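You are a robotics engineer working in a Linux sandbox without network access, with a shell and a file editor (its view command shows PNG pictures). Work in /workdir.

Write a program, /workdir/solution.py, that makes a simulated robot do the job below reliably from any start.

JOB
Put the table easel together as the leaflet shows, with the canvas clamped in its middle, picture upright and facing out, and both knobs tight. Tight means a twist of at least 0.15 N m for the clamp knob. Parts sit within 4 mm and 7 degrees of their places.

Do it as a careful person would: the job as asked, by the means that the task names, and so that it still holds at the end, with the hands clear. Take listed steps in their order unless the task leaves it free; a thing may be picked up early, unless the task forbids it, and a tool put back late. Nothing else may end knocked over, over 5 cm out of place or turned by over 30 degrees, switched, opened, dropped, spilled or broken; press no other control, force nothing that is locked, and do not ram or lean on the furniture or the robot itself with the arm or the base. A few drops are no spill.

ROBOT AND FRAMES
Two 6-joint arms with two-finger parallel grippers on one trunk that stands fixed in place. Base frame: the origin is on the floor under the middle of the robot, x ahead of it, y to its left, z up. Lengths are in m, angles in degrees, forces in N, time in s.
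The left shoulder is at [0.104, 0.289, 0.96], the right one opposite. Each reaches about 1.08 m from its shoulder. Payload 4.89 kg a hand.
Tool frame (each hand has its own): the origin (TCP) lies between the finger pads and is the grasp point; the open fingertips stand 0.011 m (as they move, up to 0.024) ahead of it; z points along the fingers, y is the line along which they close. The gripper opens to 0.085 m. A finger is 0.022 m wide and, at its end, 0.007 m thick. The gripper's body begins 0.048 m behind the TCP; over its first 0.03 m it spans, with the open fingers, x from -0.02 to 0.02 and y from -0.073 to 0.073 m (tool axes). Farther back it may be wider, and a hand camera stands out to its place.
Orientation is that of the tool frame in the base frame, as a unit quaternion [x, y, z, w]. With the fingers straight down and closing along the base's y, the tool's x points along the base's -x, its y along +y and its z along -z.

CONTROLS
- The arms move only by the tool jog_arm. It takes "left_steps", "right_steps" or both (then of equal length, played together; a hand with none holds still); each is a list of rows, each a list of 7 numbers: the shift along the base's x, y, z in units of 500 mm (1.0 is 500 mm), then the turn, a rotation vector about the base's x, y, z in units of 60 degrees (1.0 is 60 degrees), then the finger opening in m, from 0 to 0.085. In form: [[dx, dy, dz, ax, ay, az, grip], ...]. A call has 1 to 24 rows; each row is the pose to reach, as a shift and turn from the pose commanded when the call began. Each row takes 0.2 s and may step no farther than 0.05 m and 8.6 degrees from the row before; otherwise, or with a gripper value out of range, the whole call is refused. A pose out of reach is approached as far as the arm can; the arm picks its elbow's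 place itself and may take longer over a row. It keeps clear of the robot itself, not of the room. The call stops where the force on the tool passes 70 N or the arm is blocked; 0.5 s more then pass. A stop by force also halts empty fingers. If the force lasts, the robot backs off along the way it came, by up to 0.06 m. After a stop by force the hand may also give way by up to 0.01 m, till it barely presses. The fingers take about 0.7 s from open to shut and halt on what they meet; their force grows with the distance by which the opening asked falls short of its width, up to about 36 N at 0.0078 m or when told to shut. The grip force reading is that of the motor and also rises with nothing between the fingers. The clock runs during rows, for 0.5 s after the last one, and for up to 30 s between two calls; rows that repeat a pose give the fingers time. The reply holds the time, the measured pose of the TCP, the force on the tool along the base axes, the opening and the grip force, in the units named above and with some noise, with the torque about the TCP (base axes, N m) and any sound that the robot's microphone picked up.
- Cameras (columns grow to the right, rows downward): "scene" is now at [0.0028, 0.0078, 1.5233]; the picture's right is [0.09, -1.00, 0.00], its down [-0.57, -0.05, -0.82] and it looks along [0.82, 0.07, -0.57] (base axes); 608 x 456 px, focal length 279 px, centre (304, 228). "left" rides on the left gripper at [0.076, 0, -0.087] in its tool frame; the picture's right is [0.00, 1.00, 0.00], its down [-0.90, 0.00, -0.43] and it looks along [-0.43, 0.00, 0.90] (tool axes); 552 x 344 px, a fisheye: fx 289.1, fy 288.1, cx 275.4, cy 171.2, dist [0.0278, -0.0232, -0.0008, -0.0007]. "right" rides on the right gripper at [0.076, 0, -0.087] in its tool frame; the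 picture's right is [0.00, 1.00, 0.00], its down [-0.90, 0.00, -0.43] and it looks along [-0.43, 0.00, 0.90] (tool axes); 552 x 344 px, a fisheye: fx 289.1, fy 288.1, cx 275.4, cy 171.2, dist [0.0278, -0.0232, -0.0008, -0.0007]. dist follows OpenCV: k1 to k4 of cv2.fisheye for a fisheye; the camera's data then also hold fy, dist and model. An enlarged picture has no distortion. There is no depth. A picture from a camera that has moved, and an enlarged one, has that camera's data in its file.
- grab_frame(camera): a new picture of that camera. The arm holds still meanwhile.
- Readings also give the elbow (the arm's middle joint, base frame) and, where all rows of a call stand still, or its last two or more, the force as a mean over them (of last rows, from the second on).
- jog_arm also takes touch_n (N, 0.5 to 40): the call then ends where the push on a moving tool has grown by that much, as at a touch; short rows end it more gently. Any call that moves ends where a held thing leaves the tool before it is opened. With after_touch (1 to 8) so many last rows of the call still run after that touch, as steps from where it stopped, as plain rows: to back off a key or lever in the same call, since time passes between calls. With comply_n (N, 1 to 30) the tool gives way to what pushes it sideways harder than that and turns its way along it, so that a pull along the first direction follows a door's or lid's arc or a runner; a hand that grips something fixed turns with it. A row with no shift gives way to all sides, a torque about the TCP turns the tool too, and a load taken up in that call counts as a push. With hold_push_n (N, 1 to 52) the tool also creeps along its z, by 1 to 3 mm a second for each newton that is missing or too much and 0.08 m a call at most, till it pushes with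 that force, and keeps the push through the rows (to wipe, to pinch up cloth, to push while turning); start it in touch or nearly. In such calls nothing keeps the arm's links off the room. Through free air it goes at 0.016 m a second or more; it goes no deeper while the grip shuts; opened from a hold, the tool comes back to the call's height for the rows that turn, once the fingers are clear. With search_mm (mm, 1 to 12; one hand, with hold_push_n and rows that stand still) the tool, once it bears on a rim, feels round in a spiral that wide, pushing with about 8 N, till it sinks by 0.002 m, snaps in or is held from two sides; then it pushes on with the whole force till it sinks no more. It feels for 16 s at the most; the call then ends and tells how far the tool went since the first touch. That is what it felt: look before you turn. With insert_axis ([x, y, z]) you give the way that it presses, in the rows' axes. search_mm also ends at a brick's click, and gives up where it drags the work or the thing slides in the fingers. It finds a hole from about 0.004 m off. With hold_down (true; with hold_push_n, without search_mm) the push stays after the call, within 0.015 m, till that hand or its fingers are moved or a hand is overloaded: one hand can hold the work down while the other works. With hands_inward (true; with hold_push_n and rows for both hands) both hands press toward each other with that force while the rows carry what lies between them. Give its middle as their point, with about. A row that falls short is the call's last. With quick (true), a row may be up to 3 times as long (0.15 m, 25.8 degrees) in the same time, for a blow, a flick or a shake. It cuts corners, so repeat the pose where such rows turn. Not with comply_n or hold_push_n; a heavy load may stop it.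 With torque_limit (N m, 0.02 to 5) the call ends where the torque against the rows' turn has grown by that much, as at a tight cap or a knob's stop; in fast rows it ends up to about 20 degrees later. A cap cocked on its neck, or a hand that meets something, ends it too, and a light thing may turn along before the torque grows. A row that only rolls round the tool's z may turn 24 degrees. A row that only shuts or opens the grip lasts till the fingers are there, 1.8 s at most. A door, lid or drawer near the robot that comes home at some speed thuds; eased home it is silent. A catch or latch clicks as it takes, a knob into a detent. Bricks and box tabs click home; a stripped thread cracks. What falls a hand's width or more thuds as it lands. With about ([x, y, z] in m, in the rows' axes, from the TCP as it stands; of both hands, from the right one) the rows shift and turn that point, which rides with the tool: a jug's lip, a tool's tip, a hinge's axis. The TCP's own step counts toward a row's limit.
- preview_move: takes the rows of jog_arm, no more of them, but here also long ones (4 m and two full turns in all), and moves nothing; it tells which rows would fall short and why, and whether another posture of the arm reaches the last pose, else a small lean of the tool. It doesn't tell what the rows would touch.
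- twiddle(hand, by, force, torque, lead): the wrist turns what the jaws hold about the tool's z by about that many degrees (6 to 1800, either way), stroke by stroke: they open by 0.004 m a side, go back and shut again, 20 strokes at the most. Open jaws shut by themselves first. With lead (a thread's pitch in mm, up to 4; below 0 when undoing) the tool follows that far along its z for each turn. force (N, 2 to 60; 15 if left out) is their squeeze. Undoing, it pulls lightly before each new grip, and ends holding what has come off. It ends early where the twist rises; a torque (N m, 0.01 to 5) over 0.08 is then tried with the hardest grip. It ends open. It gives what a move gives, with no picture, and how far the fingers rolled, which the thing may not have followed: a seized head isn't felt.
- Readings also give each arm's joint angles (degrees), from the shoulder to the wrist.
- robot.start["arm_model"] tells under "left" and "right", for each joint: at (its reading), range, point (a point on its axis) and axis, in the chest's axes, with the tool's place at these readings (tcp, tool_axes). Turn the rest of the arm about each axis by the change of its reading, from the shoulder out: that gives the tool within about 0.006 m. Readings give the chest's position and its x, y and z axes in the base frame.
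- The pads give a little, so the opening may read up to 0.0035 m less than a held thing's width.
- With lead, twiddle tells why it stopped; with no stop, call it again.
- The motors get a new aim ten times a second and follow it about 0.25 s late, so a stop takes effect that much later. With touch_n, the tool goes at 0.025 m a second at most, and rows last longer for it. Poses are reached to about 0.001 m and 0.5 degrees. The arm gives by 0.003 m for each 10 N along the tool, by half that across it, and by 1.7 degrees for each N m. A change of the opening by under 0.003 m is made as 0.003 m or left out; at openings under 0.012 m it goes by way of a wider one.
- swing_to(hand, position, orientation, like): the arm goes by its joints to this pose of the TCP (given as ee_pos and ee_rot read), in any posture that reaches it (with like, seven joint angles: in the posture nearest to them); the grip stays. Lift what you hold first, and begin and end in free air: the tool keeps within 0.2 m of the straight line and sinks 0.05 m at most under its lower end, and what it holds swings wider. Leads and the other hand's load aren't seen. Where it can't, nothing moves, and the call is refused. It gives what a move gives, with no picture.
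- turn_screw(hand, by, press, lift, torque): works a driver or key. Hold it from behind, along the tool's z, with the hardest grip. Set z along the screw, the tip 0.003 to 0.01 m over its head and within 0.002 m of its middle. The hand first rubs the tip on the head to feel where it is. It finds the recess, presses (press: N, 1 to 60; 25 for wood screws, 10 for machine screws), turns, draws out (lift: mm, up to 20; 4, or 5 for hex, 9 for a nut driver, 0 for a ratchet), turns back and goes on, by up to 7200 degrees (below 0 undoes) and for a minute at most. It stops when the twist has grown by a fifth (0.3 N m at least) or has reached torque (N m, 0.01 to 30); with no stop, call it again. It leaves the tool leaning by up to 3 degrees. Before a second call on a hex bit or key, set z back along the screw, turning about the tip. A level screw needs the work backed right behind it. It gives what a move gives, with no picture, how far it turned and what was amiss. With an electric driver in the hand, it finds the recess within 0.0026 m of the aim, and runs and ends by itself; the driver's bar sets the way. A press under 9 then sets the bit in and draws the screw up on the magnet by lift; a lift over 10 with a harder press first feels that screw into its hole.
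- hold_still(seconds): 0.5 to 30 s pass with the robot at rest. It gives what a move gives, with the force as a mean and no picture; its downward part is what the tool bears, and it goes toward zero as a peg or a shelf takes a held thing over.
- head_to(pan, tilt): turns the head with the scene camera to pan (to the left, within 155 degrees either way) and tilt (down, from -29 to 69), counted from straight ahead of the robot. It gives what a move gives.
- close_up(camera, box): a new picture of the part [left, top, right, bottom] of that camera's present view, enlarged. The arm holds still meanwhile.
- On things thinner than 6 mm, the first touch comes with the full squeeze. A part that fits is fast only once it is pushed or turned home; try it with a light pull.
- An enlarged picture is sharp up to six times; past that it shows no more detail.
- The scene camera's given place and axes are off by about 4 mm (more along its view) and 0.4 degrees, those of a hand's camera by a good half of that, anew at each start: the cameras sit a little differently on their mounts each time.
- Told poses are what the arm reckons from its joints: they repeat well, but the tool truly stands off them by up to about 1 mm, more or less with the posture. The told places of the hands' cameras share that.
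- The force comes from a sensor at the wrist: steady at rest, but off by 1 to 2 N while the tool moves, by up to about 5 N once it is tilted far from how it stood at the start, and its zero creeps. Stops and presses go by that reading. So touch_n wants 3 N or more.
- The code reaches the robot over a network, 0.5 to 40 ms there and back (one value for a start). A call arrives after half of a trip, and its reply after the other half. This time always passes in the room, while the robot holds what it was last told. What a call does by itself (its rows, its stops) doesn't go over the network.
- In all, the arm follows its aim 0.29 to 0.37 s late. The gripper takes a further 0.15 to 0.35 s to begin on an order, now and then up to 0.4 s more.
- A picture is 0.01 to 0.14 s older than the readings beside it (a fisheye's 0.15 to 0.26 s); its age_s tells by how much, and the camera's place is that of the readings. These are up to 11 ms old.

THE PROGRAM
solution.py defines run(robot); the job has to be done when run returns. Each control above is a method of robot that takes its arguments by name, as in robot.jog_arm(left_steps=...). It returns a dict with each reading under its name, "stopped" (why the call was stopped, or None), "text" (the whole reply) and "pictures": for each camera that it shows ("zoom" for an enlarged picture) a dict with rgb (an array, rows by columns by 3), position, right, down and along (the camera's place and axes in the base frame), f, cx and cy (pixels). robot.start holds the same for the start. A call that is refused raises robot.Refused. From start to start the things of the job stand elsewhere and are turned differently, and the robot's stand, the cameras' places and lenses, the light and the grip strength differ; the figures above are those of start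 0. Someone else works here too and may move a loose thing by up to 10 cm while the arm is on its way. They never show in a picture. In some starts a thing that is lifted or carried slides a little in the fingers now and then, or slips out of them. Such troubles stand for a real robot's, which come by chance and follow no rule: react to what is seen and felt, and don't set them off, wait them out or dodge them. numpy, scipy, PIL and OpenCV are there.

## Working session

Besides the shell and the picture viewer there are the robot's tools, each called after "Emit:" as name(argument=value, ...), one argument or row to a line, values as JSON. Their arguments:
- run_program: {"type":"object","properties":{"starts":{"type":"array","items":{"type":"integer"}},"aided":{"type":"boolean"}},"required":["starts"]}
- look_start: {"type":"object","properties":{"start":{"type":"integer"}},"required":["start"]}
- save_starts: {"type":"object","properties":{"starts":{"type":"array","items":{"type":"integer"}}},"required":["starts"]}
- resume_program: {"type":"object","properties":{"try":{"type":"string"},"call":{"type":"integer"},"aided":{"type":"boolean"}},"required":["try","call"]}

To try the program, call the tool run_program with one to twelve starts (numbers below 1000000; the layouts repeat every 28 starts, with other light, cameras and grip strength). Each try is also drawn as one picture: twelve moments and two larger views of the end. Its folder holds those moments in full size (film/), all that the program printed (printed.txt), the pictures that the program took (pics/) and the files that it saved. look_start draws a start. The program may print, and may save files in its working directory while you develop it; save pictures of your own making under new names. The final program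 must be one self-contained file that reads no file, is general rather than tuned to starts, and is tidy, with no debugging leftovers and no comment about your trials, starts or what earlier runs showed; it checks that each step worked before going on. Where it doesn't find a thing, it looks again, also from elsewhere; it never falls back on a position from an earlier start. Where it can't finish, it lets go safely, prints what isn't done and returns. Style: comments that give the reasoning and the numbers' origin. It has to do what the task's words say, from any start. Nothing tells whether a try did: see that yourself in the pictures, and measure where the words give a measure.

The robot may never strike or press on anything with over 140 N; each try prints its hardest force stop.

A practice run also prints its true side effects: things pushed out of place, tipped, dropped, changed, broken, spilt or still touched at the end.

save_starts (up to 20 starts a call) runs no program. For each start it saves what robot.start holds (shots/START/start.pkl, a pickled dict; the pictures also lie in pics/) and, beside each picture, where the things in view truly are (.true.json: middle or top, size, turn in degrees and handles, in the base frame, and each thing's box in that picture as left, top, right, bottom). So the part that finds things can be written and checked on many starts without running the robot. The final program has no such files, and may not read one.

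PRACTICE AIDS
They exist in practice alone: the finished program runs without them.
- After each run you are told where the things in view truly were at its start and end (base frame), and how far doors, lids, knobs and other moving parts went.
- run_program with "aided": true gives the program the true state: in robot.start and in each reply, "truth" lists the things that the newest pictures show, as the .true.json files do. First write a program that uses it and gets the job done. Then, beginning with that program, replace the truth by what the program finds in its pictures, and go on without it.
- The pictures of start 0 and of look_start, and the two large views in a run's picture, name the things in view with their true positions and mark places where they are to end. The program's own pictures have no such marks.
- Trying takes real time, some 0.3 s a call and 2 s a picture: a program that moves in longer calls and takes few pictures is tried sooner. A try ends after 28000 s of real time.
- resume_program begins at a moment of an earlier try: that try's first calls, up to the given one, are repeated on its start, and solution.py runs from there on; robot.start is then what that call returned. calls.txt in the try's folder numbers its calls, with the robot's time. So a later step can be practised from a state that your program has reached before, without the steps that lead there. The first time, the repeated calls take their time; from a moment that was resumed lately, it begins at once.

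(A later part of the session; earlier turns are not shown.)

```bash
cd /workdir/dev; cat s3_arm.py
```

```text
# ---------------------------------------------------------------------------
# The arms: lengths from robot.start["arm_model"], outlines from pictures of one
# hand taken by the other. Joint angles are the six that move, in degrees.
# ---------------------------------------------------------------------------

OTHER = {"left": "right", "right": "left"}
SIDE = {"left": 1, "right": -1}
UPPER_ARM, FOREARM, WRIST_OUT, WRIST_ON, WRIST_TO_TCP = 0.425, 0.392, 0.134, 0.100, 0.242
WIDE_OPEN = 0.085
# The joints' ranges, less a reserve; the elbow never quite straight, the wrist never flipped.
JOINT_LOW = np.array([-80, -40, 13, -40, 12, -171])
JOINT_HIGH = np.array([80, 100, 155, 255, 161, 171])


def arm_root(hand):
    return np.array([0.06, SIDE[hand] * 0.42, 0.96])


def solve_arm(hand, T):
    """Joint angles for tool poses (..., 4, 4); NaN where the arm can't take the pose."""
    side, x, z = SIDE[hand], T[..., :3, 0], T[..., :3, 2]
    wrist = T[..., :3, 3] - WRIST_TO_TCP * z - arm_root(hand)
    with np.errstate(invalid="ignore"):
        heading = (np.arctan2(wrist[..., 1], wrist[..., 0])
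                   + side * np.arcsin(WRIST_OUT / np.hypot(wrist[..., 0], wrist[..., 1])))
        ahead = np.stack([np.cos(heading), np.sin(heading), 0 * heading], -1)
        q5 = np.arccos(-side * (z * np.cross(Z, ahead)).sum(-1))
        pitch = np.arctan2((z * ahead).sum(-1), z[..., 2]) - np.pi / 2
        link = np.sin(pitch)[..., None] * ahead + np.cos(pitch)[..., None] * Z
        far, high = ((wrist - WRIST_ON * link) * ahead).sum(-1), (wrist - WRIST_ON * link)[..., 2]
        q3 = np.arccos((far ** 2 + high ** 2 - UPPER_ARM ** 2 - FOREARM ** 2)
                       / (2 * UPPER_ARM * FOREARM))
    q2 = np.arctan2(far, high) - np.arctan2(FOREARM * np.sin(q3), UPPER_ARM + FOREARM * np.cos(q3))
    q4 = (q2 + q3 + np.pi / 2 - pitch + 1.3) % (2 * np.pi) - 1.3
    q6 = -side * np.arctan2((x * np.cross(link, z)).sum(-1), -(x * link).sum(-1))
    q = np.degrees(np.stack([-side * heading, q2, q3, q4, q5, q6], -1))
    return np.where(((q >= JOINT_LOW) & (q <= JOINT_HIGH)).all(-1, keepdims=True), q, np.nan)


def strain(q):
    """Grows as joints near their ends or a singular posture; infinite out of reach."""
    reserve = np.minimum(q - JOINT_LOW, JOINT_HIGH - q)
    return np.nan_to_num((np.maximum(0, 1 - reserve / 25) ** 2).sum(-1), nan=np.inf)


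def arm_at(hand, q):
    """The tool's pose at these joint angles, and balls round the links with 5 mm to spare."""
    side = SIDE[hand]
    q1, q2, q3, q4, q5, q6 = np.radians(q)
    ahead = np.array([np.cos(q1), -side * np.sin(q1), 0])
    inward = np.array([-np.sin(q1), -side * np.cos(q1), 0])

    def leaning(from_vertical):
        return np.sin(from_vertical) * ahead + np.cos(from_vertical) * Z

    link = leaning(q2 + q3 - q4 + np.pi / 2)
    elbow = arm_root(hand) + UPPER_ARM * leaning(q2)
    forearm_end = elbow + FOREARM * leaning(q2 + q3)
    corner = forearm_end + WRIST_OUT * inward
    wrist = corner + WRIST_ON * link
    z = np.sin(q5) * leaning(q2 + q3 - q4 + np.pi) + np.cos(q5) * inward
    x = -np.cos(q6) * link + side * np.sin(q6) * np.cross(z, link)
    capsules = [(arm_root(hand) + 0.138 * inward, elbow + 0.138 * inward, 0.068, 6),
                (elbow, forearm_end, 0.052, 10),
                (forearm_end, forearm_end, 0.069, 1),
                (forearm_end - 0.02 * inward, corner, 0.047, 5),
                (corner - 0.025 * link, wrist, 0.047, 4),
                (wrist - 0.025 * z, wrist + 0.08 * z, 0.045, 4)]
    balls = np.vstack([np.linspace([*a, radius], [*b, radius], n) for a, b, radius, n in capsules])
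    return pose(wrist + WRIST_TO_TCP * z, np.column_stack([x, np.cross(z, x), z])), balls


def fingertip(opening):
    """How far the fingertips stand ahead of the TCP: they swing on links 57 mm long."""
    return 0.011 + 0.055 * (np.sqrt(1 - (opening / 0.1143 - 0.0876) ** 2) - 0.755)


@functools.lru_cache(maxsize=None)
def hand_balls(opening):
    """Balls that fill the gripper and its camera at this opening, in the tool's frame."""
    tip, half, share = fingertip(opening) / MM, opening / 2 / MM, opening / WIDE_OPEN
    finger = [(x, half + 3.5, tip - z, 3.5) for x in (-7.5, 0, 7.5) for z in (3.5, 11, 18, 26, 34)]
    finger += [(x, half + y, tip - 1.2, 1.2) for x in (-9.8, 9.8) for y in (1.2, 5.8)]
    finger += [(x, half + 8.5, tip - z, 5.5) for x in (-3, 3) for z in (12, 21, 30)]
    for x in (-1, 1):
        finger += list(np.linspace((7 * x, half + 15 + 8 * share, tip - 48, 9),
                                   (8 * x, 60 + 5 * share, -72 - 18 * share, 10), 5))
        finger += list(np.linspace((11 * x, half + 8, tip - 45, 7), (13 * x, 14, -78, 7), 4))
    body = [(0, 0, -69, 20), (0, 24, -88, 22), (0, -24, -88, 22), (0, 0, -132, 41), (0, 0, -155, 41),
            (82, 0, -105, 20), (55, 0, -119, 10), (-44, 8, -103, 18), (-44, -8, -103, 18)]
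    return np.vstack([finger, np.array(finger) * (1, -1, 1, 1), body]) * MM




def padded(balls, share):
    """The hand's balls with room to spare, the more the farther they are from the TCP."""
    return np.column_stack([balls[:, :3], balls[:, 3] + share * np.linalg.norm(balls[:, :3], axis=1)])
```

```bash
cd /workdir/dev; cat s4_vision.py s5_rig.py
```

```text
# ---------------------------------------------------------------------------
# Seeing: the edges of the known shapes are fitted to enlarged pictures
# ---------------------------------------------------------------------------

class Thing:
    """A part in the room. While a hand holds it, grasp is the tool's pose in the part's frame."""

    def __init__(self, kind, place=None):
        self.kind, self.place = kind, place
        self.hand = self.grasp = None
        self.rested = place                 # where it last lay
        self.seat = None                    # its seat in the easel, once it is in it

    def middle(self):
        return apply(self.place, self.kind.middle)

    def corners(self):
        return apply(self.place, self.kind.corners)

    def entry(self, starts, ends):
        back = inv(self.place)
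        return self.kind.shape.entry(apply(back, starts), apply(back, ends))

    def edges(self, eye):
        points, tangents = self.kind.shape.edges(apply(inv(self.place), eye))
        return apply(self.place, points), tangents @ self.place[:3, :3].T


def camera_pose(picture):
    axes = np.column_stack([picture["right"], picture["down"], picture["along"]])
    return pose(picture["position"], Rotation.from_matrix(axes).as_matrix())


class View:
    """An enlarged (hence undistorted) picture, and where the robot's own body was in it."""

    def __init__(self, camera, picture, correction, robot_balls):
        self.camera, self.robot_balls = camera, robot_balls
        self.place = camera_pose(picture) @ correction
        self.focal = picture["f"]
        self.centre = np.array([picture["cx"], picture["cy"]]) - 0.5
        self.rgb = np.asarray(picture["rgb"])[..., :3].astype(np.float32)
        # The root makes edges in shade count about as much as edges in the light.
        self.tones = cv2.GaussianBlur(np.sqrt(self.rgb + 8), (0, 0), 0.8)
        self.size = np.array(self.rgb.shape[1::-1])
        step = self.tones[:, 2:] - self.tones[:, :-2]
        self.grain = max(0.03, np.median(np.linalg.norm(step, axis=2)))

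    def project(self, points):
        """Pixels and depths of points."""
        local = apply(inv(self.place), points)
        depth = np.maximum(local[..., 2], 1e-4)
        return local[..., :2] / depth[..., None] * self.focal + self.centre, depth

    def shows(self, points, things):
        """Which of the points are in the picture and hidden by neither robot nor things."""
        pixels, depth = self.project(points)
        shown = (depth > 0.03) & (pixels > 4).all(1) & (pixels < self.size - 5).all(1)
        shown[shown] = in_sight(self.place[:3, 3], points[shown], things, self.robot_balls)
        return shown

    def sample(self, image, pixels):
        pixels = pixels.astype(np.float32)
        return cv2.remap(image, pixels[..., 0], pixels[..., 1], cv2.INTER_LINEAR,
                         borderMode=cv2.BORDER_REPLICATE)


def in_sight(eye, points, things, robot_balls):
    free = ~balls_hide(robot_balls, eye, points)
    for thing in things:
        if free.any():
            free[free] = thing.entry(eye, points[free]) == 1
    return free


class Doubt:
    """How far some things, or the cameras of some views, may be off.

    mm and degrees are standard deviations along and about the axes of `about`
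    (for cameras: their own). The fit finds step, in units of these.
    """

    def __init__(self, members, mm, degrees, about=None):
        self.members = members
        self.sigma = np.r_[np.ones(3) * mm * MM, np.ones(3) * np.radians(degrees)]
        self.step = np.zeros(6)
        self.slight = np.max(mm) <= 0.5 and np.max(degrees) <= 0.3      # needs no search
        self.of_camera = isinstance(members[0], View)
        if not self.of_camera:
            about = pose(members[0].middle()) if about is None else about
            self.about = frame(about[:3, 3], about[:3, 2], about[:3, 1])    # rid of rounding errors

    def motion(self):
        return twist(self.step * self.sigma)

    def narrow(self, mm, degrees):
        """Takes on a smaller size, so that the next fit hands the motion on to other doubts."""
        sigma = np.r_[np.ones(3) * mm * MM, np.ones(3) * np.radians(degrees)]
        self.step, self.sigma = self.step * self.sigma / sigma, sigma

    def advance(self, step):
        before = inv(self.motion())
        self.step = self.step + step
        for member in self.members:
            if self.of_camera:
                member.place = member.place @ before @ self.motion()
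            else:
                member.place = self.about @ self.motion() @ before @ inv(self.about) @ member.place

    def effect(self, view, thing, points, slopes):
        """Pixels by which a unit step moves the thing's edge points across their edges."""
        if (view if self.of_camera else thing) not in self.members:
            return np.zeros((len(points), 6))
        about, sign = (view.place, -1) if self.of_camera else (self.about, 1)
        slopes = slopes @ about[:3, :3]
        return sign * np.hstack([slopes, np.cross(apply(inv(about), points), slopes)]) * self.sigma


class Marks:
    """For the visible edge points of things: the picture's edges that lie across from them."""

    PER_POINT = 4

    def __init__(self, views, things, world, doubts, spread):
        found = [self.of(view, thing, world, doubts, spread) for view in views for thing in things]
        found = [columns for columns in found if columns]
        empty = [np.zeros((0, n)) for n in (6 * len(doubts), self.PER_POINT, self.PER_POINT, 1)]
        self.effect, self.offset, self.weight, self.per_mm = map(np.vstack, zip(empty, *found))

    def of(self, view, thing, world, doubts, spread):
        points, tangents = thing.edges(view.place[:3, 3])
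        pixels, depth = view.project(points)
        run = view.project(points + tangents * MM)[0] - pixels
        length = np.linalg.norm(run, axis=1)
        # About one point for each 5 px of edge.
        keep = np.diff(np.cumsum(np.minimum(length / 5, 1)) // 1, prepend=0) > 0
        keep[keep] = view.shows(points[keep], world)
        if not keep.any():
            return None
        points, pixels, depth, run = points[keep], pixels[keep], depth[keep], unit(run[keep])
        across = run[:, ::-1] * (1, -1)
        slopes = np.column_stack([across * view.focal, -((pixels - view.centre) * across).sum(1)])
        slopes = slopes / depth[:, None] @ view.place[:3, :3].T
        effect = np.hstack([doubt.effect(view, thing, points, slopes) for doubt in doubts]
                           + [np.zeros((len(points), 0))])

        reach = np.clip(spread * np.linalg.norm(effect, axis=1), 0, 60)[:, None] + 5
        offsets = np.arange(-int(reach.max()) - 2, int(reach.max()) + 3.0)
        line = pixels[:, None] + offsets[:, None] * across[:, None]
        tones = sum(view.sample(view.tones, line + aside * run[:, None]) for aside in (-2, 0, 2)) / 3
        change = np.linalg.norm(tones[:, 2:] - tones[:, :-2], axis=2)
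        before, at, after = change[:, :-2], change[:, 1:-1], change[:, 2:]
        # Peaks of the change, placed between pixels by a parabola. The faint halo
        # that sharpening leaves beside a strong edge is no edge of its own.
        offset = offsets[2:-2] + 0.5 * (before - after) / np.minimum(before - 2 * at + after, -1e-6)
        nearby = cv2.dilate(at, np.ones((1, 7), np.uint8))
        peak = (at >= before) & (at > after) & (at > 0.3 * nearby) & (np.abs(offsets[2:-2]) <= reach)
        weight = np.where(peak, at ** 2 / (at ** 2 + (3 * view.grain) ** 2), 0)
        best = np.argsort(-weight * np.sqrt(at) / (1 + (offset / reach) ** 2), 1)[:, :self.PER_POINT]
        return (effect, np.take_along_axis(offset, best, 1), np.take_along_axis(weight, best, 1),
                (view.focal * MM / depth)[:, None])

    def nearness(self, moves, blur):
        """How well each edge point, moved by so many pixels, meets each of its marks."""
        return self.weight * np.exp(-0.5 * ((self.offset - moves[..., None]) / blur) ** 2)

    def refine(self, step, so_far, blur):
        """One round of least squares on the nearest marks, held back by the doubts' sizes."""
        near = self.nearness(self.effect @ step, blur)
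        target = np.take_along_axis(self.offset, near.argmax(1)[:, None], 1)[:, 0]
        # Neighbouring points share their errors, so each counts as if it were 1.5 px unsure.
        weighted = self.effect * near.max(1)[:, None] / 1.5 ** 2
        return np.linalg.solve(weighted.T @ self.effect + np.eye(len(step)),
                               weighted.T @ target - so_far)

    def search(self, so_far):
        """The step that fits best among many that are drawn within the doubt."""
        blur = max(2.0, 0.2 * np.median(np.linalg.norm(self.effect, axis=1)))
        random = np.random.default_rng(0)
        steps = random.normal(size=(1200, len(so_far))) * random.uniform(0.2, 1.5, (1200, 1))
        some = slice(None, None, 1 + len(self.effect) // 300)
        misses = self.offset[some] - (steps @ self.effect[some].T)[..., None]
        scores = (self.weight[some] / (1 + (misses / blur) ** 2)).max(2).sum(1)
        results = []
        for step in [0 * so_far, *steps[np.argsort(-scores)[:12]]]:
            for width in np.geomspace(1.5 * blur, 1.2, 8):
                step = self.refine(step, so_far, width)
            score = self.nearness(self.effect @ step, 1.2).max(1).sum()
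            results.append((score - 0.5 * ((step + so_far) ** 2).sum(), step))
        return max(results, key=lambda result: result[0])[1]


def fit(views, things, world, doubts):
    """Moves the doubts' members until the things' edges lie on the pictures' edges.

    The doubts are first searched one by one, in their order, then refined together.
    A camera is searched on the things whose own search isn't still to come.
    """
    loose = [thing for doubt in doubts if not doubt.of_camera and not doubt.slight
             for thing in doubt.members]
    for doubt in doubts:
        if doubt.slight:
            continue
        if doubt.of_camera:
            marks = Marks(doubt.members, [t for t in things if t not in loose], world, [doubt], 3)
        else:
            marks = Marks(views, doubt.members, world, [doubt], 3)
            loose = [thing for thing in loose if thing not in doubt.members]
        if len(marks.effect) >= 10:
            doubt.advance(marks.search(doubt.step))
    refine(views, things, world, doubts)


def refine(views, things, world, doubts):
    for blurs in ((4, 3, 2.5, 2), (2, 1.5, 1.2, 1, 1)):
        marks = Marks(views, things, world, doubts, 0.3)
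        so_far = np.concatenate([doubt.step for doubt in doubts])
        step = 0 * so_far
        for blur in blurs:
            step = marks.refine(step, so_far, blur)
        for doubt, part in zip(doubts, step.reshape(-1, 6)):
            doubt.advance(part)


def support(views, things, world):
    """The share of the things' visible edge points that the pictures bear out, and their number."""
    marks = Marks(views, things, world, [], 0)
    near = marks.nearness(np.zeros(len(marks.offset)), np.maximum(1.2, 0.4 * marks.per_mm))
    return (near.max(1).mean() if len(near) else 0.0), len(near)


# ---------------------------------------------------------------------------
# The robot: moving clear of everything, and taking pictures
# ---------------------------------------------------------------------------

class Setback(Exception):
    """A step went wrong; it can be tried afresh."""


class Short(Setback):
    """An arm didn't get where it was to go, and has met nothing."""


def in_order(costs, most):
    """Indices of the lowest finite costs."""
    return [i for i in np.argsort(costs)[:most] if np.isfinite(costs[i])]


class Rig:
    """The robot and what it knows of the things around it."""

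    def __init__(self, robot):
        self.robot, self.reading = robot, robot.start
        self.lenses = robot.start["pictures"]
        self.aim = {hand: self.tool(hand) for hand in SIDE}
        self.opening = {hand: WIDE_OPEN for hand in SIDE}
        self.mount = {hand: inv(self.tool(hand)) @ camera_pose(self.lenses[hand]) for hand in SIDE}
        self.head = camera_pose(self.lenses["scene"])
        self.correction = {camera: np.eye(4) for camera in self.lenses}
        self.board, self.room, self.things = Thing(BOARD), Thing(ROOM), []
        self.easel = []                     # the base and what has been fitted to it
        self.whim = 0                       # grows with each setback, so that other grasps get a turn
        self.searching = True               # while so, a part may lie anywhere on the table
        self.random = np.random.default_rng(0)

    # -- readings --

    def tool(self, hand):
        axes = Rotation.from_quat(self.reading[hand + "_ee_rot"]).as_matrix()
        return pose(self.reading[hand + "_ee_pos"], axes)

    def joints(self, hand):
        return np.delete(self.reading[hand + "_joint angles"], 2)   # the third doesn't move

    def width(self, hand):
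        return min(WIDE_OPEN, max(0, round(self.reading[hand + "_grip_width"], 3)))

    def force(self, hand):
        return np.array(self.reading[hand + "_force"])

    def held(self, hand):
        return next((thing for thing in self.things if thing.hand == hand), None)

    def seen(self):
        """All things whose place is known."""
        self.room.place = self.board.place
        return [thing for thing in [self.board, self.room, *self.things] if thing.place is not None]

    # -- what is in the way --

    def solids(self, but=()):
        return Solids([(UNKNOWN, self.board.place)] * self.searching
                      + [(thing.kind.shape, thing.place) for thing in self.seen()
                         if not thing.hand and thing not in but])

    def body(self, hand, q=None, opening=None, load=True):
        """Balls round an arm with its hand and load, as it stands or at the joint angles q."""
        tool, links = arm_at(hand, self.joints(hand) if q is None else q)
        tool = self.tool(hand) if q is None else tool
        balls = [links, placed_balls(tool, hand_balls(opening or self.width(hand)))]
        thing = self.held(hand)
        if thing and load:
            balls.append(placed_balls(tool @ inv(thing.grasp.tool), thing.kind.balls))
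        return np.vstack(balls)

    def room_for(self, hand):
        """A function that tells how much room the arm has at given joint angles."""
        solids, other = self.solids(), self.body(OTHER[hand])

        def room(q):
            balls = self.body(hand, q)
            return min(solids.clearance(balls), ball_clearance(balls, other))
        return room

    # -- moving --

    def play(self, hand, poses, **options):
        """Sends tool poses as rows. Returns why the robot stopped, if it did."""
        for first in range(0, len(poses), 24):
            start, rows = self.aim[hand], poses[first:first + 24]
            steps = [[*((T - start)[:3, 3] / 0.5).tolist(), *(rotation_between(start, T) / 60).tolist(),
                      float(self.opening[hand])] for T in rows]
            self.aim[hand] = rows[-1]
            self.note(hand, self.robot.jog_arm(**{hand + "_steps": steps}, **options))
            if self.reading["stopped"]:
                break
        return self.reading["stopped"]

    def note(self, hand, reading):
        self.reading = reading
        if hand and reading["stopped"]:
            self.aim[hand] = self.tool(hand)
        for thing in self.things:
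            if thing.hand:
                thing.place = self.tool(thing.hand) @ inv(thing.grasp.tool)
                # The pads give by up to 3.5 mm; fingers that close farther are empty.
                if self.width(thing.hand) < thing.grasp.pinch.width - 9 * MM:
                    thing.hand = None
                    raise Setback(f"the {thing.kind.name} slipped out of the fingers")

    def line(self, hand, goal, pace=20, rest=2, **options):
        """Moves straight from the last aim, by so many mm a row, then rests for some rows."""
        distance, degrees = gap(self.aim[hand], goal)
        count = max(1, int(np.ceil(max(distance / (pace * MM), degrees / min(7, max(1, pace / 2))))))
        poses = [between(self.aim[hand], goal, (k + 1) / count) for k in range(count)]
        return self.play(hand, poses + [goal] * rest, **options)

    def glide(self, hand, goal, pace=20, **options):
        """A straight move that ends in free air, where the reading is the best aim to go on from."""
        stopped = self.line(hand, goal, pace, **options)
        self.aim[hand] = self.tool(hand)
        return stopped

    def rest(self, seconds):
        self.note(None, self.robot.hold_still(seconds=seconds))

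    def set_fingers(self, hand, opening):
        self.opening[hand] = min(opening, WIDE_OPEN)
        self.play(hand, [self.aim[hand]])

    def travel(self, hand, goal):
        """Goes to a pose along a way on which arm and load keep clear of everything."""
        start, end = self.joints(hand), solve_arm(hand, goal)
        if np.isnan(end).any():
            raise Short(f"the {hand} arm can't reach a pose")
        way = self.plan(hand, start, end)
        pace = 30 if self.held(hand) else 42
        for a, b in zip(way, way[1:]):
            fine = [arm_at(hand, q)[0] for q in np.linspace(a, b, 9)]
            distance, degrees = np.max([gap(A, B) for A, B in zip(fine, fine[1:])], axis=0) * 8
            count = int(max(distance / (pace * MM), degrees / 7, np.abs(b - a).max() / 8)) + 1
            poses = [arm_at(hand, q)[0] for q in np.linspace(a, b, count + 1)[1:]]
            if b is end:
                poses[-1:] = [goal] * 3
            if self.play(hand, poses):
                raise Setback(f"the {hand} arm was stopped on its way")
        self.aim[hand] = self.tool(hand)
        if gap(self.tool(hand), goal)[0] > 5 * MM:
            raise Short(f"the {hand} arm fell short")

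    def plan(self, hand, start, end):
        """Joint angles to pass through: straight if that is free, else by random stations."""
        room = self.room_for(hand)
        sweep = np.array([1, 1, 0.65, 0.35, 0.3, 0.2]) * np.radians(1)  # m a degree, at the most
        tight = [(q, min(room(q), 20 * MM) - 2 * MM) for q in (start, end)]

        def free(a, b):
            # 20 mm of room is wanted, since the arm cuts corners; near an end, what that end has.
            length, gone = np.abs(b - a) @ sweep + 1e-9, 0
            while gone < length:
                q = a + (b - a) * gone / length
                wanted = min(20 * MM, *(has + 0.08 * np.abs(q - at) @ sweep for at, has in tight))
                spare = room(q) - wanted
                if spare < 0:
                    return False
                gone += spare + 8 * MM
            return True

        def tightened(way):
            """Draws each station toward the line between its neighbours, as far as is free."""
            for k, share in itertools.product(range(1, len(way) - 1), (0.9, 0.6, 0.4, 0.3, 0.2)):
                before, station, after = way[k - 1:k + 2]
                line = np.linspace(before, after, 11)
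                nearest = line[(np.abs(line - station) @ sweep).argmin()]
                station = station + share * (nearest - station)
                if free(before, station) and free(station, after):
                    way[k] = station
            return way

        def stations():
            """First those that lead straight out of either end, then more and more remote ones."""
            for far, q in itertools.product((0.04, 0.08, 0.14), (start, end)):
                tool = arm_at(hand, q)[0]
                for way in (-tool[:3, 2], Z, -X, unit(Z - tool[:3, 2] - X)):
                    yield solve_arm(hand, moved(tool, way * far))
            for spread in np.linspace(5, 80, 700):
                off = self.random.normal(size=6) * spread * (0.6, 0.7, 1, 1.3, 1, 1.3)
                share = np.clip(self.random.uniform(-0.3, 1.3), 0, 1)
                yield np.clip(start + (end - start) * share + off, JOINT_LOW, JOINT_HIGH)

        if free(start, end):
            return [start, end]
        trees = [[start]], [[end]]
        for station in stations():
            if np.isnan(station).any() or room(station) < 21 * MM:
                continue
            joined = []
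            for tree in trees:
                near = sorted(tree, key=lambda way: np.abs(way[-1] - station) @ sweep + 0.1 * len(way))
                joined.append(next((way for way in near[:3] if free(way[-1], station)), None))
                if joined[-1]:
                    tree.append(joined[-1] + [station])
            if all(joined):
                return tightened(joined[0] + [station] + joined[1][::-1])
        raise Short(f"no free way for the {hand} arm")

    def park(self, hand):
        """Fingers down, beside the robot and out of the head camera's view of the board."""
        goal = frame((0.47, SIDE[hand] * 0.5, 1.08), -Z, Y)
        if gap(self.tool(hand), goal)[0] > 5 * MM:
            self.travel(hand, goal)

    # -- looking --

    def camera_place(self, camera):
        return self.head if camera == "scene" else self.tool(camera) @ self.mount[camera]

    def snap(self, camera, points):
        """An enlarged picture of the part of the camera's view that holds these points."""
        lens = self.lenses[camera]
        local = apply(inv(self.camera_place(camera)), points)
        aside = np.hypot(local[:, 0], local[:, 1]) + 1e-9
        off_axis = np.minimum(np.arctan2(aside, local[:, 2]), 1.0)
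        radius = off_axis if lens.get("model") == "fisheye" else np.tan(off_axis)
        pixels = local[:, :2] * (lens["f"] * radius / aside)[:, None] + (lens["cx"], lens["cy"])
        size = np.array(lens["rgb"].shape[1::-1])
        half = np.maximum(np.ptp(pixels, axis=0) / 2 + 4, size / 12)    # six times at the most
        middle = np.clip((pixels.min(0) + pixels.max(0)) / 2, size / 12, size - size / 12)
        box = np.r_[np.maximum(middle - half, 0), np.minimum(middle + half, size)]
        reply = self.robot.close_up(camera=camera, box=[int(edge) for edge in box])
        balls = np.vstack([self.body(hand, load=False) for hand in SIDE])
        balls[:, 3] += 2 * MM
        return View(camera, reply["pictures"]["zoom"], self.correction[camera], balls)

    def watch(self, hand, points, direction, distances=(0.18, 0.22, 0.27, 0.33), roll=None, avoid=None):
        """Puts a hand's camera where it sees the points, looking about along direction."""
        count, middle = 4000, np.mean(points, axis=0)
        along = unit(unit(direction) + self.random.normal(size=(count, 3))
                     * self.random.uniform(0, 0.6, (count, 1)))
        right = unit(np.cross(along, self.random.normal(size=(count, 3))))
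        distance = self.random.choice(distances, count)
        cameras = np.tile(np.eye(4), (count, 1, 1))
        cameras[:, :3] = np.stack([right, np.cross(along, right), along,
                                   middle - along * distance[:, None]], -1)
        # The points are to show 8 degrees over the picture's middle, clear of the fingers.
        tools = cameras @ turn(X, -8) @ inv(self.mount[hand])
        q = solve_arm(hand, tools)
        costs = (strain(q) + 12 * (1 - along @ unit(direction)) + 3 * distance
                 + np.abs(np.nan_to_num(q) - self.joints(hand)).sum(1) / 600)
        if roll is not None:
            costs += 2 * (1 - right @ unit(roll))
        room, other = self.room_for(hand), self.body(OTHER[hand], load=False)
        choices = []
        for i in in_order(costs, count):
            if room(q[i]) > 20 * MM and (avoid is None
                                         or ball_clearance(self.body(hand, q[i]), avoid) > 20 * MM):
                shown = in_sight(cameras[i, :3, 3], points, self.seen(), other).mean()
                choices.append((costs[i] - 6 * shown, i))
                if len(choices) == 25:
                    break
        for _, i in sorted(choices)[:3]:
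            with contextlib.suppress(Short):
                return self.travel(hand, tools[i])
        raise Short(f"no place for the {hand} camera")

    def look_over(self, hand, spot, reach, direction, roll=None):
        """A hand's picture of what lies within so many mm of a spot on the table."""
        self.watch(hand, cube(spot + 0.01 * Z, 5), direction, np.array((0.18, 0.21)) + reach * MM, roll)
        return self.snap(hand, cube(spot, (reach, reach, 25)))


def cube(middle, mm):
    """The corners of a box that reaches so far each way from middle."""
    return middle + np.array(list(itertools.product((-1, 1), repeat=3))) * mm * MM
```

```bash
cd /workdir/dev; cat s6_survey.py s6x_find.py
```

```text
# ---------------------------------------------------------------------------
# Finding the board and calibrating the cameras on it
# ---------------------------------------------------------------------------

def plan_view(view, centre, half_size, height, cell):
    """The picture laid on a level plane: colours on a grid of cells, rows along x."""
    xs, ys = (np.arange(-half, half, cell) + middle for half, middle in zip(half_size, centre))
    grid = np.stack([*np.meshgrid(xs, ys, indexing="ij"), np.full((len(xs), len(ys)), height)], -1)
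    pixels, _ = view.project(grid)
    inside = ((pixels > 0) & (pixels < view.size - 1)).all(-1)
    return grid, view.sample(view.rgb, pixels), inside


def guess_board(view):
    """The board's pose, roughly, from the pattern of beech-coloured parts on it."""
    cell = 4 * MM
    grid, colours, inside = plan_view(view, (0.85, 0.2), (0.5, 0.8), BOARD_HEIGHT + 0.018, cell)
    warmth = np.where(inside, np.log((colours[..., 0] + 8) / (colours[..., 2] + 8)), 0)
    spots = np.mgrid[-0.2:0.2:cell, -0.45:0.45:cell].transpose(1, 2, 0)
    wood = Solids([(BOARD.shape, shift())] + [(kind.shape, at) for kind, at in PRESENTED
                                              if kind is not CANVAS])
    flat = np.column_stack([spots.reshape(-1, 2), np.tile((0.01, 0), (spots[..., 0].size, 1))])
    pattern = (wood.distances(flat) < 0).reshape(spots.shape[:2]).astype(np.float32)
    matches = []
    for yaw in np.arange(-30, 30.1, 2):
        spin = cv2.getRotationMatrix2D((pattern.shape[1] / 2, pattern.shape[0] / 2), yaw, 1)
        scores = cv2.matchTemplate(warmth.astype(np.float32),
                                   cv2.warpAffine(pattern, spin, pattern.shape[::-1]),
                                   cv2.TM_CCOEFF_NORMED)
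        row, column = np.unravel_index(scores.argmax(), scores.shape)
        matches.append((scores.max(), yaw, *(grid[row, column, :2] - spots[0, 0])))
    _, yaw, x, y = max(matches)
    return pose((x, y, BOARD_HEIGHT)) @ turn(Z, yaw)


def find_board(rig):
    """Sets the board and the parts in its holders, as the head camera sees them."""
    parts = [Thing(kind) for kind, _ in PRESENTED]
    fixed = [rig.board, *parts]
    table = np.array(list(itertools.product((0.6, 1.1), (-0.3, 0.65), (BOARD_HEIGHT,))))
    for pan, tilt in ((10, 42), (-10, 35), (30, 50)):
        rig.reading = rig.robot.head_to(pan=pan, tilt=tilt)
        rig.reading = rig.robot.hold_still(seconds=0.5)
        rig.head = camera_pose(rig.robot.grab_frame(camera="scene")["pictures"]["scene"])
        view = rig.snap("scene", table)
        rig.board.place = guess_board(view)
        for part, (_, at) in zip(parts, PRESENTED):
            part.place = rig.board.place @ at
        fit([view], fixed, fixed, [Doubt(fixed, (8, 8, 4), (0.3, 0.3, 1.5), rig.board.place)])
        if support([view], parts[:1], fixed)[0] > 0.4:
            rig.things, rig.easel = parts, parts[:1]
            return
    raise Setback("the parts board wasn't found")


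def calibrate(rig):
    """Finds how each camera really sits, and with that the true places of board and parts.

    A camera's offset turns with the hand while the board stays, so views from
    several sides and rolls tell the two apart. Returns the views of the board's free half.
    """
    board = rig.board
    # Spot (mm on the board), direction of view, the picture's right, and reach of the picture.
    shots = {"left": [((-30, 290, 10), (0.5, 0, -1), Y, 95), ((-20, 130, 20), (0.4, -0.8, -1), X, 95),
                      ((0, 0, 30), (1, -0.3, -0.7), -Z, 95), ((0, 30, 30), (0.5, -0.3, -1), Y, 95)],
             "right": [((0, -20, 30), (0.7, 1, -1), -X, 95), ((-10, -20, 30), (1, 0.4, -0.7), Y, 95),
                       ((-40, -280, 0), (0.1, 0, -1), -Y, 160), ((50, -260, 30), (1, 0, -0.8), Z, 120),
                       ((190, -270, 0), (0.1, 0.6, -1), None, 140)]}
    views = []
    for hand, wanted in shots.items():
        views += [rig.look_over(hand, apply(board.place, np.array(spot) * MM), reach, direction, roll)
                  for spot, direction, roll, reach in wanted]
        rig.park(hand)
    views += [rig.snap("scene", cube(apply(board.place, (0.03, y, 0)), (220, 170, 20)))
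              for y in (0.28, 0, -0.28)]
    settle_cameras(rig, views)
    return views[6:9] + views[-1:]


def settle_cameras(rig, views):
    """Fits each view alone, then shares its offset out between the board and its camera."""
    fixed = rig.seen()
    alone = {}
    for view in views:
        start = view.place
        for mm in (6, 12):
            view.place, doubt = start, Doubt([view], mm, 0.4)
            fit([view], fixed, fixed, [doubt])
            if support([view], fixed, fixed)[0] > 0.6:
                doubt.narrow(0.5, 0.04)
                alone[view] = doubt
                break
    by_camera = {camera: [view for view in alone if view.camera == camera] for camera in rig.lenses}
    if min(map(len, by_camera.values())) < 2:
        raise Setback("the pictures don't agree with the board")
    mounts = {camera: Doubt(own, *((5, 0.5) if camera == "scene" else (3, 0.3)))
              for camera, own in by_camera.items()}
    doubts = [Doubt(fixed, (8, 8, 6), (0.3, 0.3, 0.7), rig.board.place), *mounts.values(),
              *alone.values()]
    for _ in range(2):
        refine(list(alone), fixed, fixed, doubts)
    for camera, doubt in mounts.items():
        rig.correction[camera] = rig.correction[camera] @ doubt.motion()


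# ---------------------------------------------------------------------------
# Finding a part that may lie anywhere on the table, on any side. Knobs and cup
# mirror their surroundings, so this too goes by edges and not by colour.
# ---------------------------------------------------------------------------

SIDES = Rotation.random(150, random_state=0).apply(Z)       # directions to see a part from
CELL = 3 * MM


@functools.lru_cache(maxsize=None)
def outlines(kind):
    """For each of the SIDES, 40 visible edge points, spread over the part, and their tangents."""
    size, result = kind.size, []
    for eye in kind.middle + 0.5 * SIDES:
        points, tangents = kind.shape.edges(eye)
        shown = kind.shape.entry(eye, points) == 1
        points, tangents = points[shown], tangents[shown]
        features = np.hstack([points / np.sqrt(size * size.max()), 0.2 * np.abs(tangents)])
        apart, chosen = np.full(len(points), np.inf), [0]
        while len(chosen) < 40:
            apart = np.minimum(apart, ((features - features[chosen[-1]]) ** 2).sum(1))
            chosen.append(apart.argmax())
        result.append((points[chosen], tangents[chosen]))
    return np.array(result, np.float32)


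class Clues:
    """The edges in a view that no known thing accounts for."""

    def __init__(self, view, world):
        self.view, eye = view, view.place[:3, 3]
        dx, dy = (cv2.Sobel(view.tones, cv2.CV_32F, *order, scale=0.25) for order in ((1, 0), (0, 1)))
        xx, yy, xy = (dx * dx).sum(2), (dy * dy).sum(2), (dx * dy).sum(2)
        across, change = 0.5 * np.arctan2(2 * xy, xx - yy), np.sqrt(xx + yy)
        # Less its own surroundings, the change no longer shows the soft edges of shadows.
        sharp = np.clip(100 * (change - cv2.blur(change, (7, 7))) / (view.grain + 0.04), 0, 3e4)
        edges = cv2.Canny(np.int16(sharp * np.cos(across)), np.int16(sharp * np.sin(across)),
                          60, 150, L2gradient=True)
        for thing in world:
            points = thing.edges(eye)[0]
            for pixel in view.project(points[view.shows(points, world)])[0]:
                cv2.circle(edges, np.int32(pixel + 0.5), 2, 0, -1)
        self.edges = edges
        # For eight directions of edge: how many pixels it is to the nearest one.
        self.distance = np.array([
            cv2.distanceTransform(np.uint8((edges == 0) | (np.abs(np.cos(across - along)) > 0.42)),
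                                  cv2.DIST_L2, 3) for along in np.arange(8) * np.pi / 8])
        # How deep the view is clear, for every fourth pixel.
        pixels = np.mgrid[:view.size[1]:4, :view.size[0]:4][::-1].transpose(1, 2, 0) + 2
        rays = np.dstack([(pixels - view.centre) / view.focal, np.ones(pixels.shape[:2])])
        rays = rays.reshape(-1, 3) @ view.place[:3, :3].T
        depth = 2 * np.min([thing.entry(eye, eye + 2 * rays) for thing in world], axis=0)
        depth[balls_hide(view.robot_balls, eye, eye + rays * depth[:, None])] = 0
        self.depth = depth.reshape(pixels.shape[:2])

    def pixels(self, local):
        """Columns and rows of points in the camera's frame, and whether they are in sight."""
        depth = np.maximum(local[..., 2], 0.01)
        columns, rows = (np.int32(local[..., k] / depth * self.view.focal + self.view.centre[k] + 0.5)
                         for k in (0, 1))
        inside = (columns > 0) & (rows > 0) & (columns < self.view.size[0]) & (rows < self.view.size[1])
        columns, rows = columns * inside, rows * inside
        return columns, rows, inside & (depth < self.depth[rows // 4, columns // 4] + 0.008)

    def busyness(self, spots, radius):
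        """How many edges there are round these spots, from 0 to 1; NaN where they are hidden."""
        local = apply(inv(self.view.place), spots)
        columns, rows, shown = self.pixels(local)
        if not shown.any():
            return np.full(len(spots), np.nan)
        width = 1 + int(2 * radius * self.view.focal / np.median(local[shown, 2]))
        density = cv2.blur(np.float32(self.edges > 0), (width, width)) * width / 3
        return np.where(shown, np.minimum(density[rows, columns], 1), np.nan)

    def match(self, kind, places, blur):
        """For each place: how many of the outline's points meet an edge, and how many show."""
        into = np.float32(inv(self.view.place) @ places)
        toward = -((into[:, :3, 3] + into[:, :3, :3] @ kind.middle)[:, None] @ into[:, :3, :3])[:, 0]
        turned = outlines(kind)[(toward @ SIDES.T).argmax(1)] @ into[:, None, :3, :3].swapaxes(2, 3)
        local, run = turned[:, 0] + into[:, None, :3, 3], turned[:, 1]
        columns, rows, shown = self.pixels(local)
        run = run[..., :2] * local[..., 2:] - local[..., :2] * run[..., 2:]
        direction = np.int32(np.arctan2(run[..., 1], run[..., 0]) * 8 / np.pi + 8.5) % 8
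        miss = self.distance[direction, rows, columns] * local[..., 2] / self.view.focal
        return (shown / (1 + (miss / blur) ** 2)).sum(1), shown.sum(1)


class Ground:
    """The heights of the table and of what is known to lie on it, in the board's frame."""

    def __init__(self, board, world):
        xs, ys = (np.arange(low * MM, high * MM, CELL) for low, high in AREA)
        self.board, self.corner = board, np.array([xs[0], ys[0]])
        self.spots = np.array(list(itertools.product(xs, ys, (0,))))
        tops, bottoms = (apply(board, self.spots + z * Z) for z in (0.07, -0.03))
        share = np.ones(len(tops))
        for thing in world:
            low, high = thing.corners().min(0) - CELL, thing.corners().max(0) + CELL
            over = ((tops > low) & (tops < high))[:, :2].all(1)
            share[over] = np.minimum(share[over], thing.entry(tops[over], bottoms[over]))
        heights = np.float32(0.07 - 0.1 * np.maximum(share, 0)).reshape(len(xs), len(ys))
        self.heights = cv2.erode(heights, np.ones((2, 2), np.uint8))
        self.spots[:, 2] = self.heights.ravel()

    def lay(self, kind, spots, spins):
        """The places of parts that are so turned and let down with their middles over the spots."""
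        axes = spins.as_matrix()
        points = kind.shape.points[::1 + len(kind.shape.points) // 80] - kind.middle
        points = np.float32(points) @ np.float32(axes).swapaxes(1, 2)
        cells = np.int32((points[..., :2] + (spots - self.corner)[:, None]) / CELL + 1)
        cells = np.clip(cells, 0, np.array(self.heights.shape) - 1)
        heights = (self.heights[cells[..., 0], cells[..., 1]] - points[..., 2]).max(1)
        places = np.tile(np.eye(4), (len(spots), 1, 1))
        places[:, :3, :3] = axes
        places[:, :3, 3] = np.column_stack([spots, heights]) - axes @ kind.middle
        return self.board @ places


def lying_spins(kind, count, random):
    """Ways for a part to lie: on a broad side sooner than on a narrow one, and mostly level."""
    sides = Rotation.from_euler("xy", [(0, 90), (90, 0), (0, 0), (0, -90), (-90, 0), (180, 0)], True)
    odds = np.tile(kind.size ** -2.0, 2)
    tilts = random.normal(size=(count, 3)) * random.choice((0, 0.1, 0.35), (count, 1))
    return (Rotation.from_rotvec(random.uniform(0, 2 * np.pi, (count, 1)) * Z)
            * Rotation.from_rotvec(tilts) * sides[random.choice(6, count, p=odds / odds.sum())])


def likely_places(kind, clues, ground, random):
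    """Scatters the part where there are edges to account for, and improves the best throws."""
    size = kind.size
    spots = apply(ground.board, ground.spots + size.min() / 2 * Z)
    busy = np.array([clue.busyness(spots, 0.65 * np.median(size)) for clue in clues])
    odds = (np.nansum(busy, axis=0) / (np.isfinite(busy).sum(0) + 0.3)) ** 4 + 1e-9
    count = 8000 if kind.round else 32000
    spots = ground.spots[random.choice(len(spots), count, p=odds / odds.sum()), :2]
    spins = lying_spins(kind, count, random)

    def scores(spots, spins, blur):
        result = []
        for first in range(0, len(spots), 4000):
            places = ground.lay(kind, spots[first:first + 4000], spins[first:first + 4000])
            met, shown = np.sum([clue.match(kind, places, blur) for clue in clues], axis=0)
            result.append((met - 0.2 * shown) / np.sqrt(shown + 40))
        return np.concatenate(result)

    best = np.argsort(-scores(spots, spins, 4 * MM))
    for blur, kept in zip(np.geomspace(4 * MM, 0.8 * MM, 12), np.geomspace(300, 30, 12).astype(int)):
        tries = 3000 // kept
        parents = np.repeat(best[:kept], tries)
        steps = random.normal(size=(len(parents), 5)) * random.uniform(0, 2 * blur, (len(parents), 1))
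        steps[::tries] = 0
        spots = spots[parents] + steps[:, :2]
        spins = spins[parents] * Rotation.from_rotvec(
            steps[:, 2:] * 2 / np.sqrt(size @ size - size ** 2))
        family = scores(spots, spins, blur).reshape(kept, tries)
        best = (family.argmax(1) + np.arange(kept) * tries)[np.argsort(-family.max(1))]
    return ground.lay(kind, spots[best], spins[best])


def flips(kind):
    """No turn, and the half turns that leave a part's outline much the same but change the part."""
    axes = (X,) if len(kind.twins) > 1 else (X, Y, Z)
    return [np.eye(4), *(pose(kind.middle) @ turn(axis, 180) @ pose(-kind.middle) for axis in axes)]


def best_fit(views, part, world, places, mm):
    """Fits the part from each of these places and keeps the best. Returns its support."""
    reach, results = np.linalg.norm(part.kind.size) / 2, []
    for place in places:
        part.place = place
        fit(views, [part], world, [Doubt([part], mm, min(8, np.degrees(mm * MM / reach)))])
        share, count = support(views, [part], world)
        # A third of any edge points meet something by chance; only the rest are evidence.
        results.append(((share - 0.35) * count, share * count / (count + 10), part.place))
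    _, share, part.place = max(results, key=lambda result: result[0])
    return share


def spot_in(rig, kind, views):
    """Where the views show a part of this kind that isn't known yet, or None."""
    part, world = Thing(kind), rig.seen()
    clues = [Clues(view, world) for view in views]
    places = []
    for place in likely_places(kind, clues, Ground(rig.board.place, world), rig.random):
        if all(np.abs(apply(place, kind.middle) - apply(other, kind.middle)).max() > 6 * MM
               or angle(place[:3, 2], other[:3, 2]) > 20 for other in places):
            places.append(place)
    share = best_fit(views, part, [*world, part], places[:3], 2)
    met, shown = np.sum([clue.match(kind, part.place[None], MM) for clue in clues], axis=0)[:, 0]
    return part.place if share > 0.4 and met > 0.3 * shown + 3 else None


def look_round(rig, spot, reach, bearing=0):
    """Pictures of a spot from two sides, by the hand that is nearer to it."""
    hand = "left" if apply(inv(rig.board.place), spot)[1] > -0.1 else "right"
    rig.park(OTHER[hand])
    views = []
    for side in (1, -1):
        with contextlib.suppress(Short):
            direction = apply(turn(Z, bearing), (0.3, 0.55 * side, -1))
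            views.append(rig.look_over(hand, spot, reach, direction))
    return views


def confirm(rig, part, guess, known_side_up):
    """Sets the part's place if close views bear the guess out, and tells whether they do."""
    kind = part.kind
    views = look_round(rig, apply(guess, kind.middle), kind.size.max() / 2 / MM + 20)
    part.place = guess
    for mm in (2, 8):
        share = best_fit(views, part, rig.seen(), [guess], mm)
        if not known_side_up or gap(part.place, guess)[1] > 20:
            share = best_fit(views, part, rig.seen(), [part.place @ flip for flip in flips(kind)], 2)
        if share > 0.6:
            part.rested = part.place
            return True
    part.place = None
    return False


def locate(rig, part, guess=None, views=()):
    """Finds a part: at the guess or in the given views, else on a tour of the table."""
    part.place, rig.searching = None, True
    found = guess is not None and confirm(rig, part, guess, True)
    # Without a guess the tour begins on the board's free right half.
    start = apply(rig.board.place, (0.16, -0.26, 0)) if guess is None else apply(guess, part.kind.middle)
    start[2] = rig.board.place[2, 3]
    stops = apply(rig.board.place, list(itertools.product((-0.06, 0.16), (-0.36, -0.12, 0.1, 0.32), (0,))))
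    stops = [start, *sorted(stops, key=lambda stop: np.linalg.norm(stop - start))]
    tour = (look_round(rig, stop, 150, bearing) + [rig.snap("scene", cube(stop, (150, 150, 25)))]
            for bearing in (0, 70) for stop in stops)
    for views in () if found else itertools.chain([views] if views else [], tour):
        guess = spot_in(rig, part.kind, views)
        if guess is not None and confirm(rig, part, guess, False):
            break
    rig.searching = False
```

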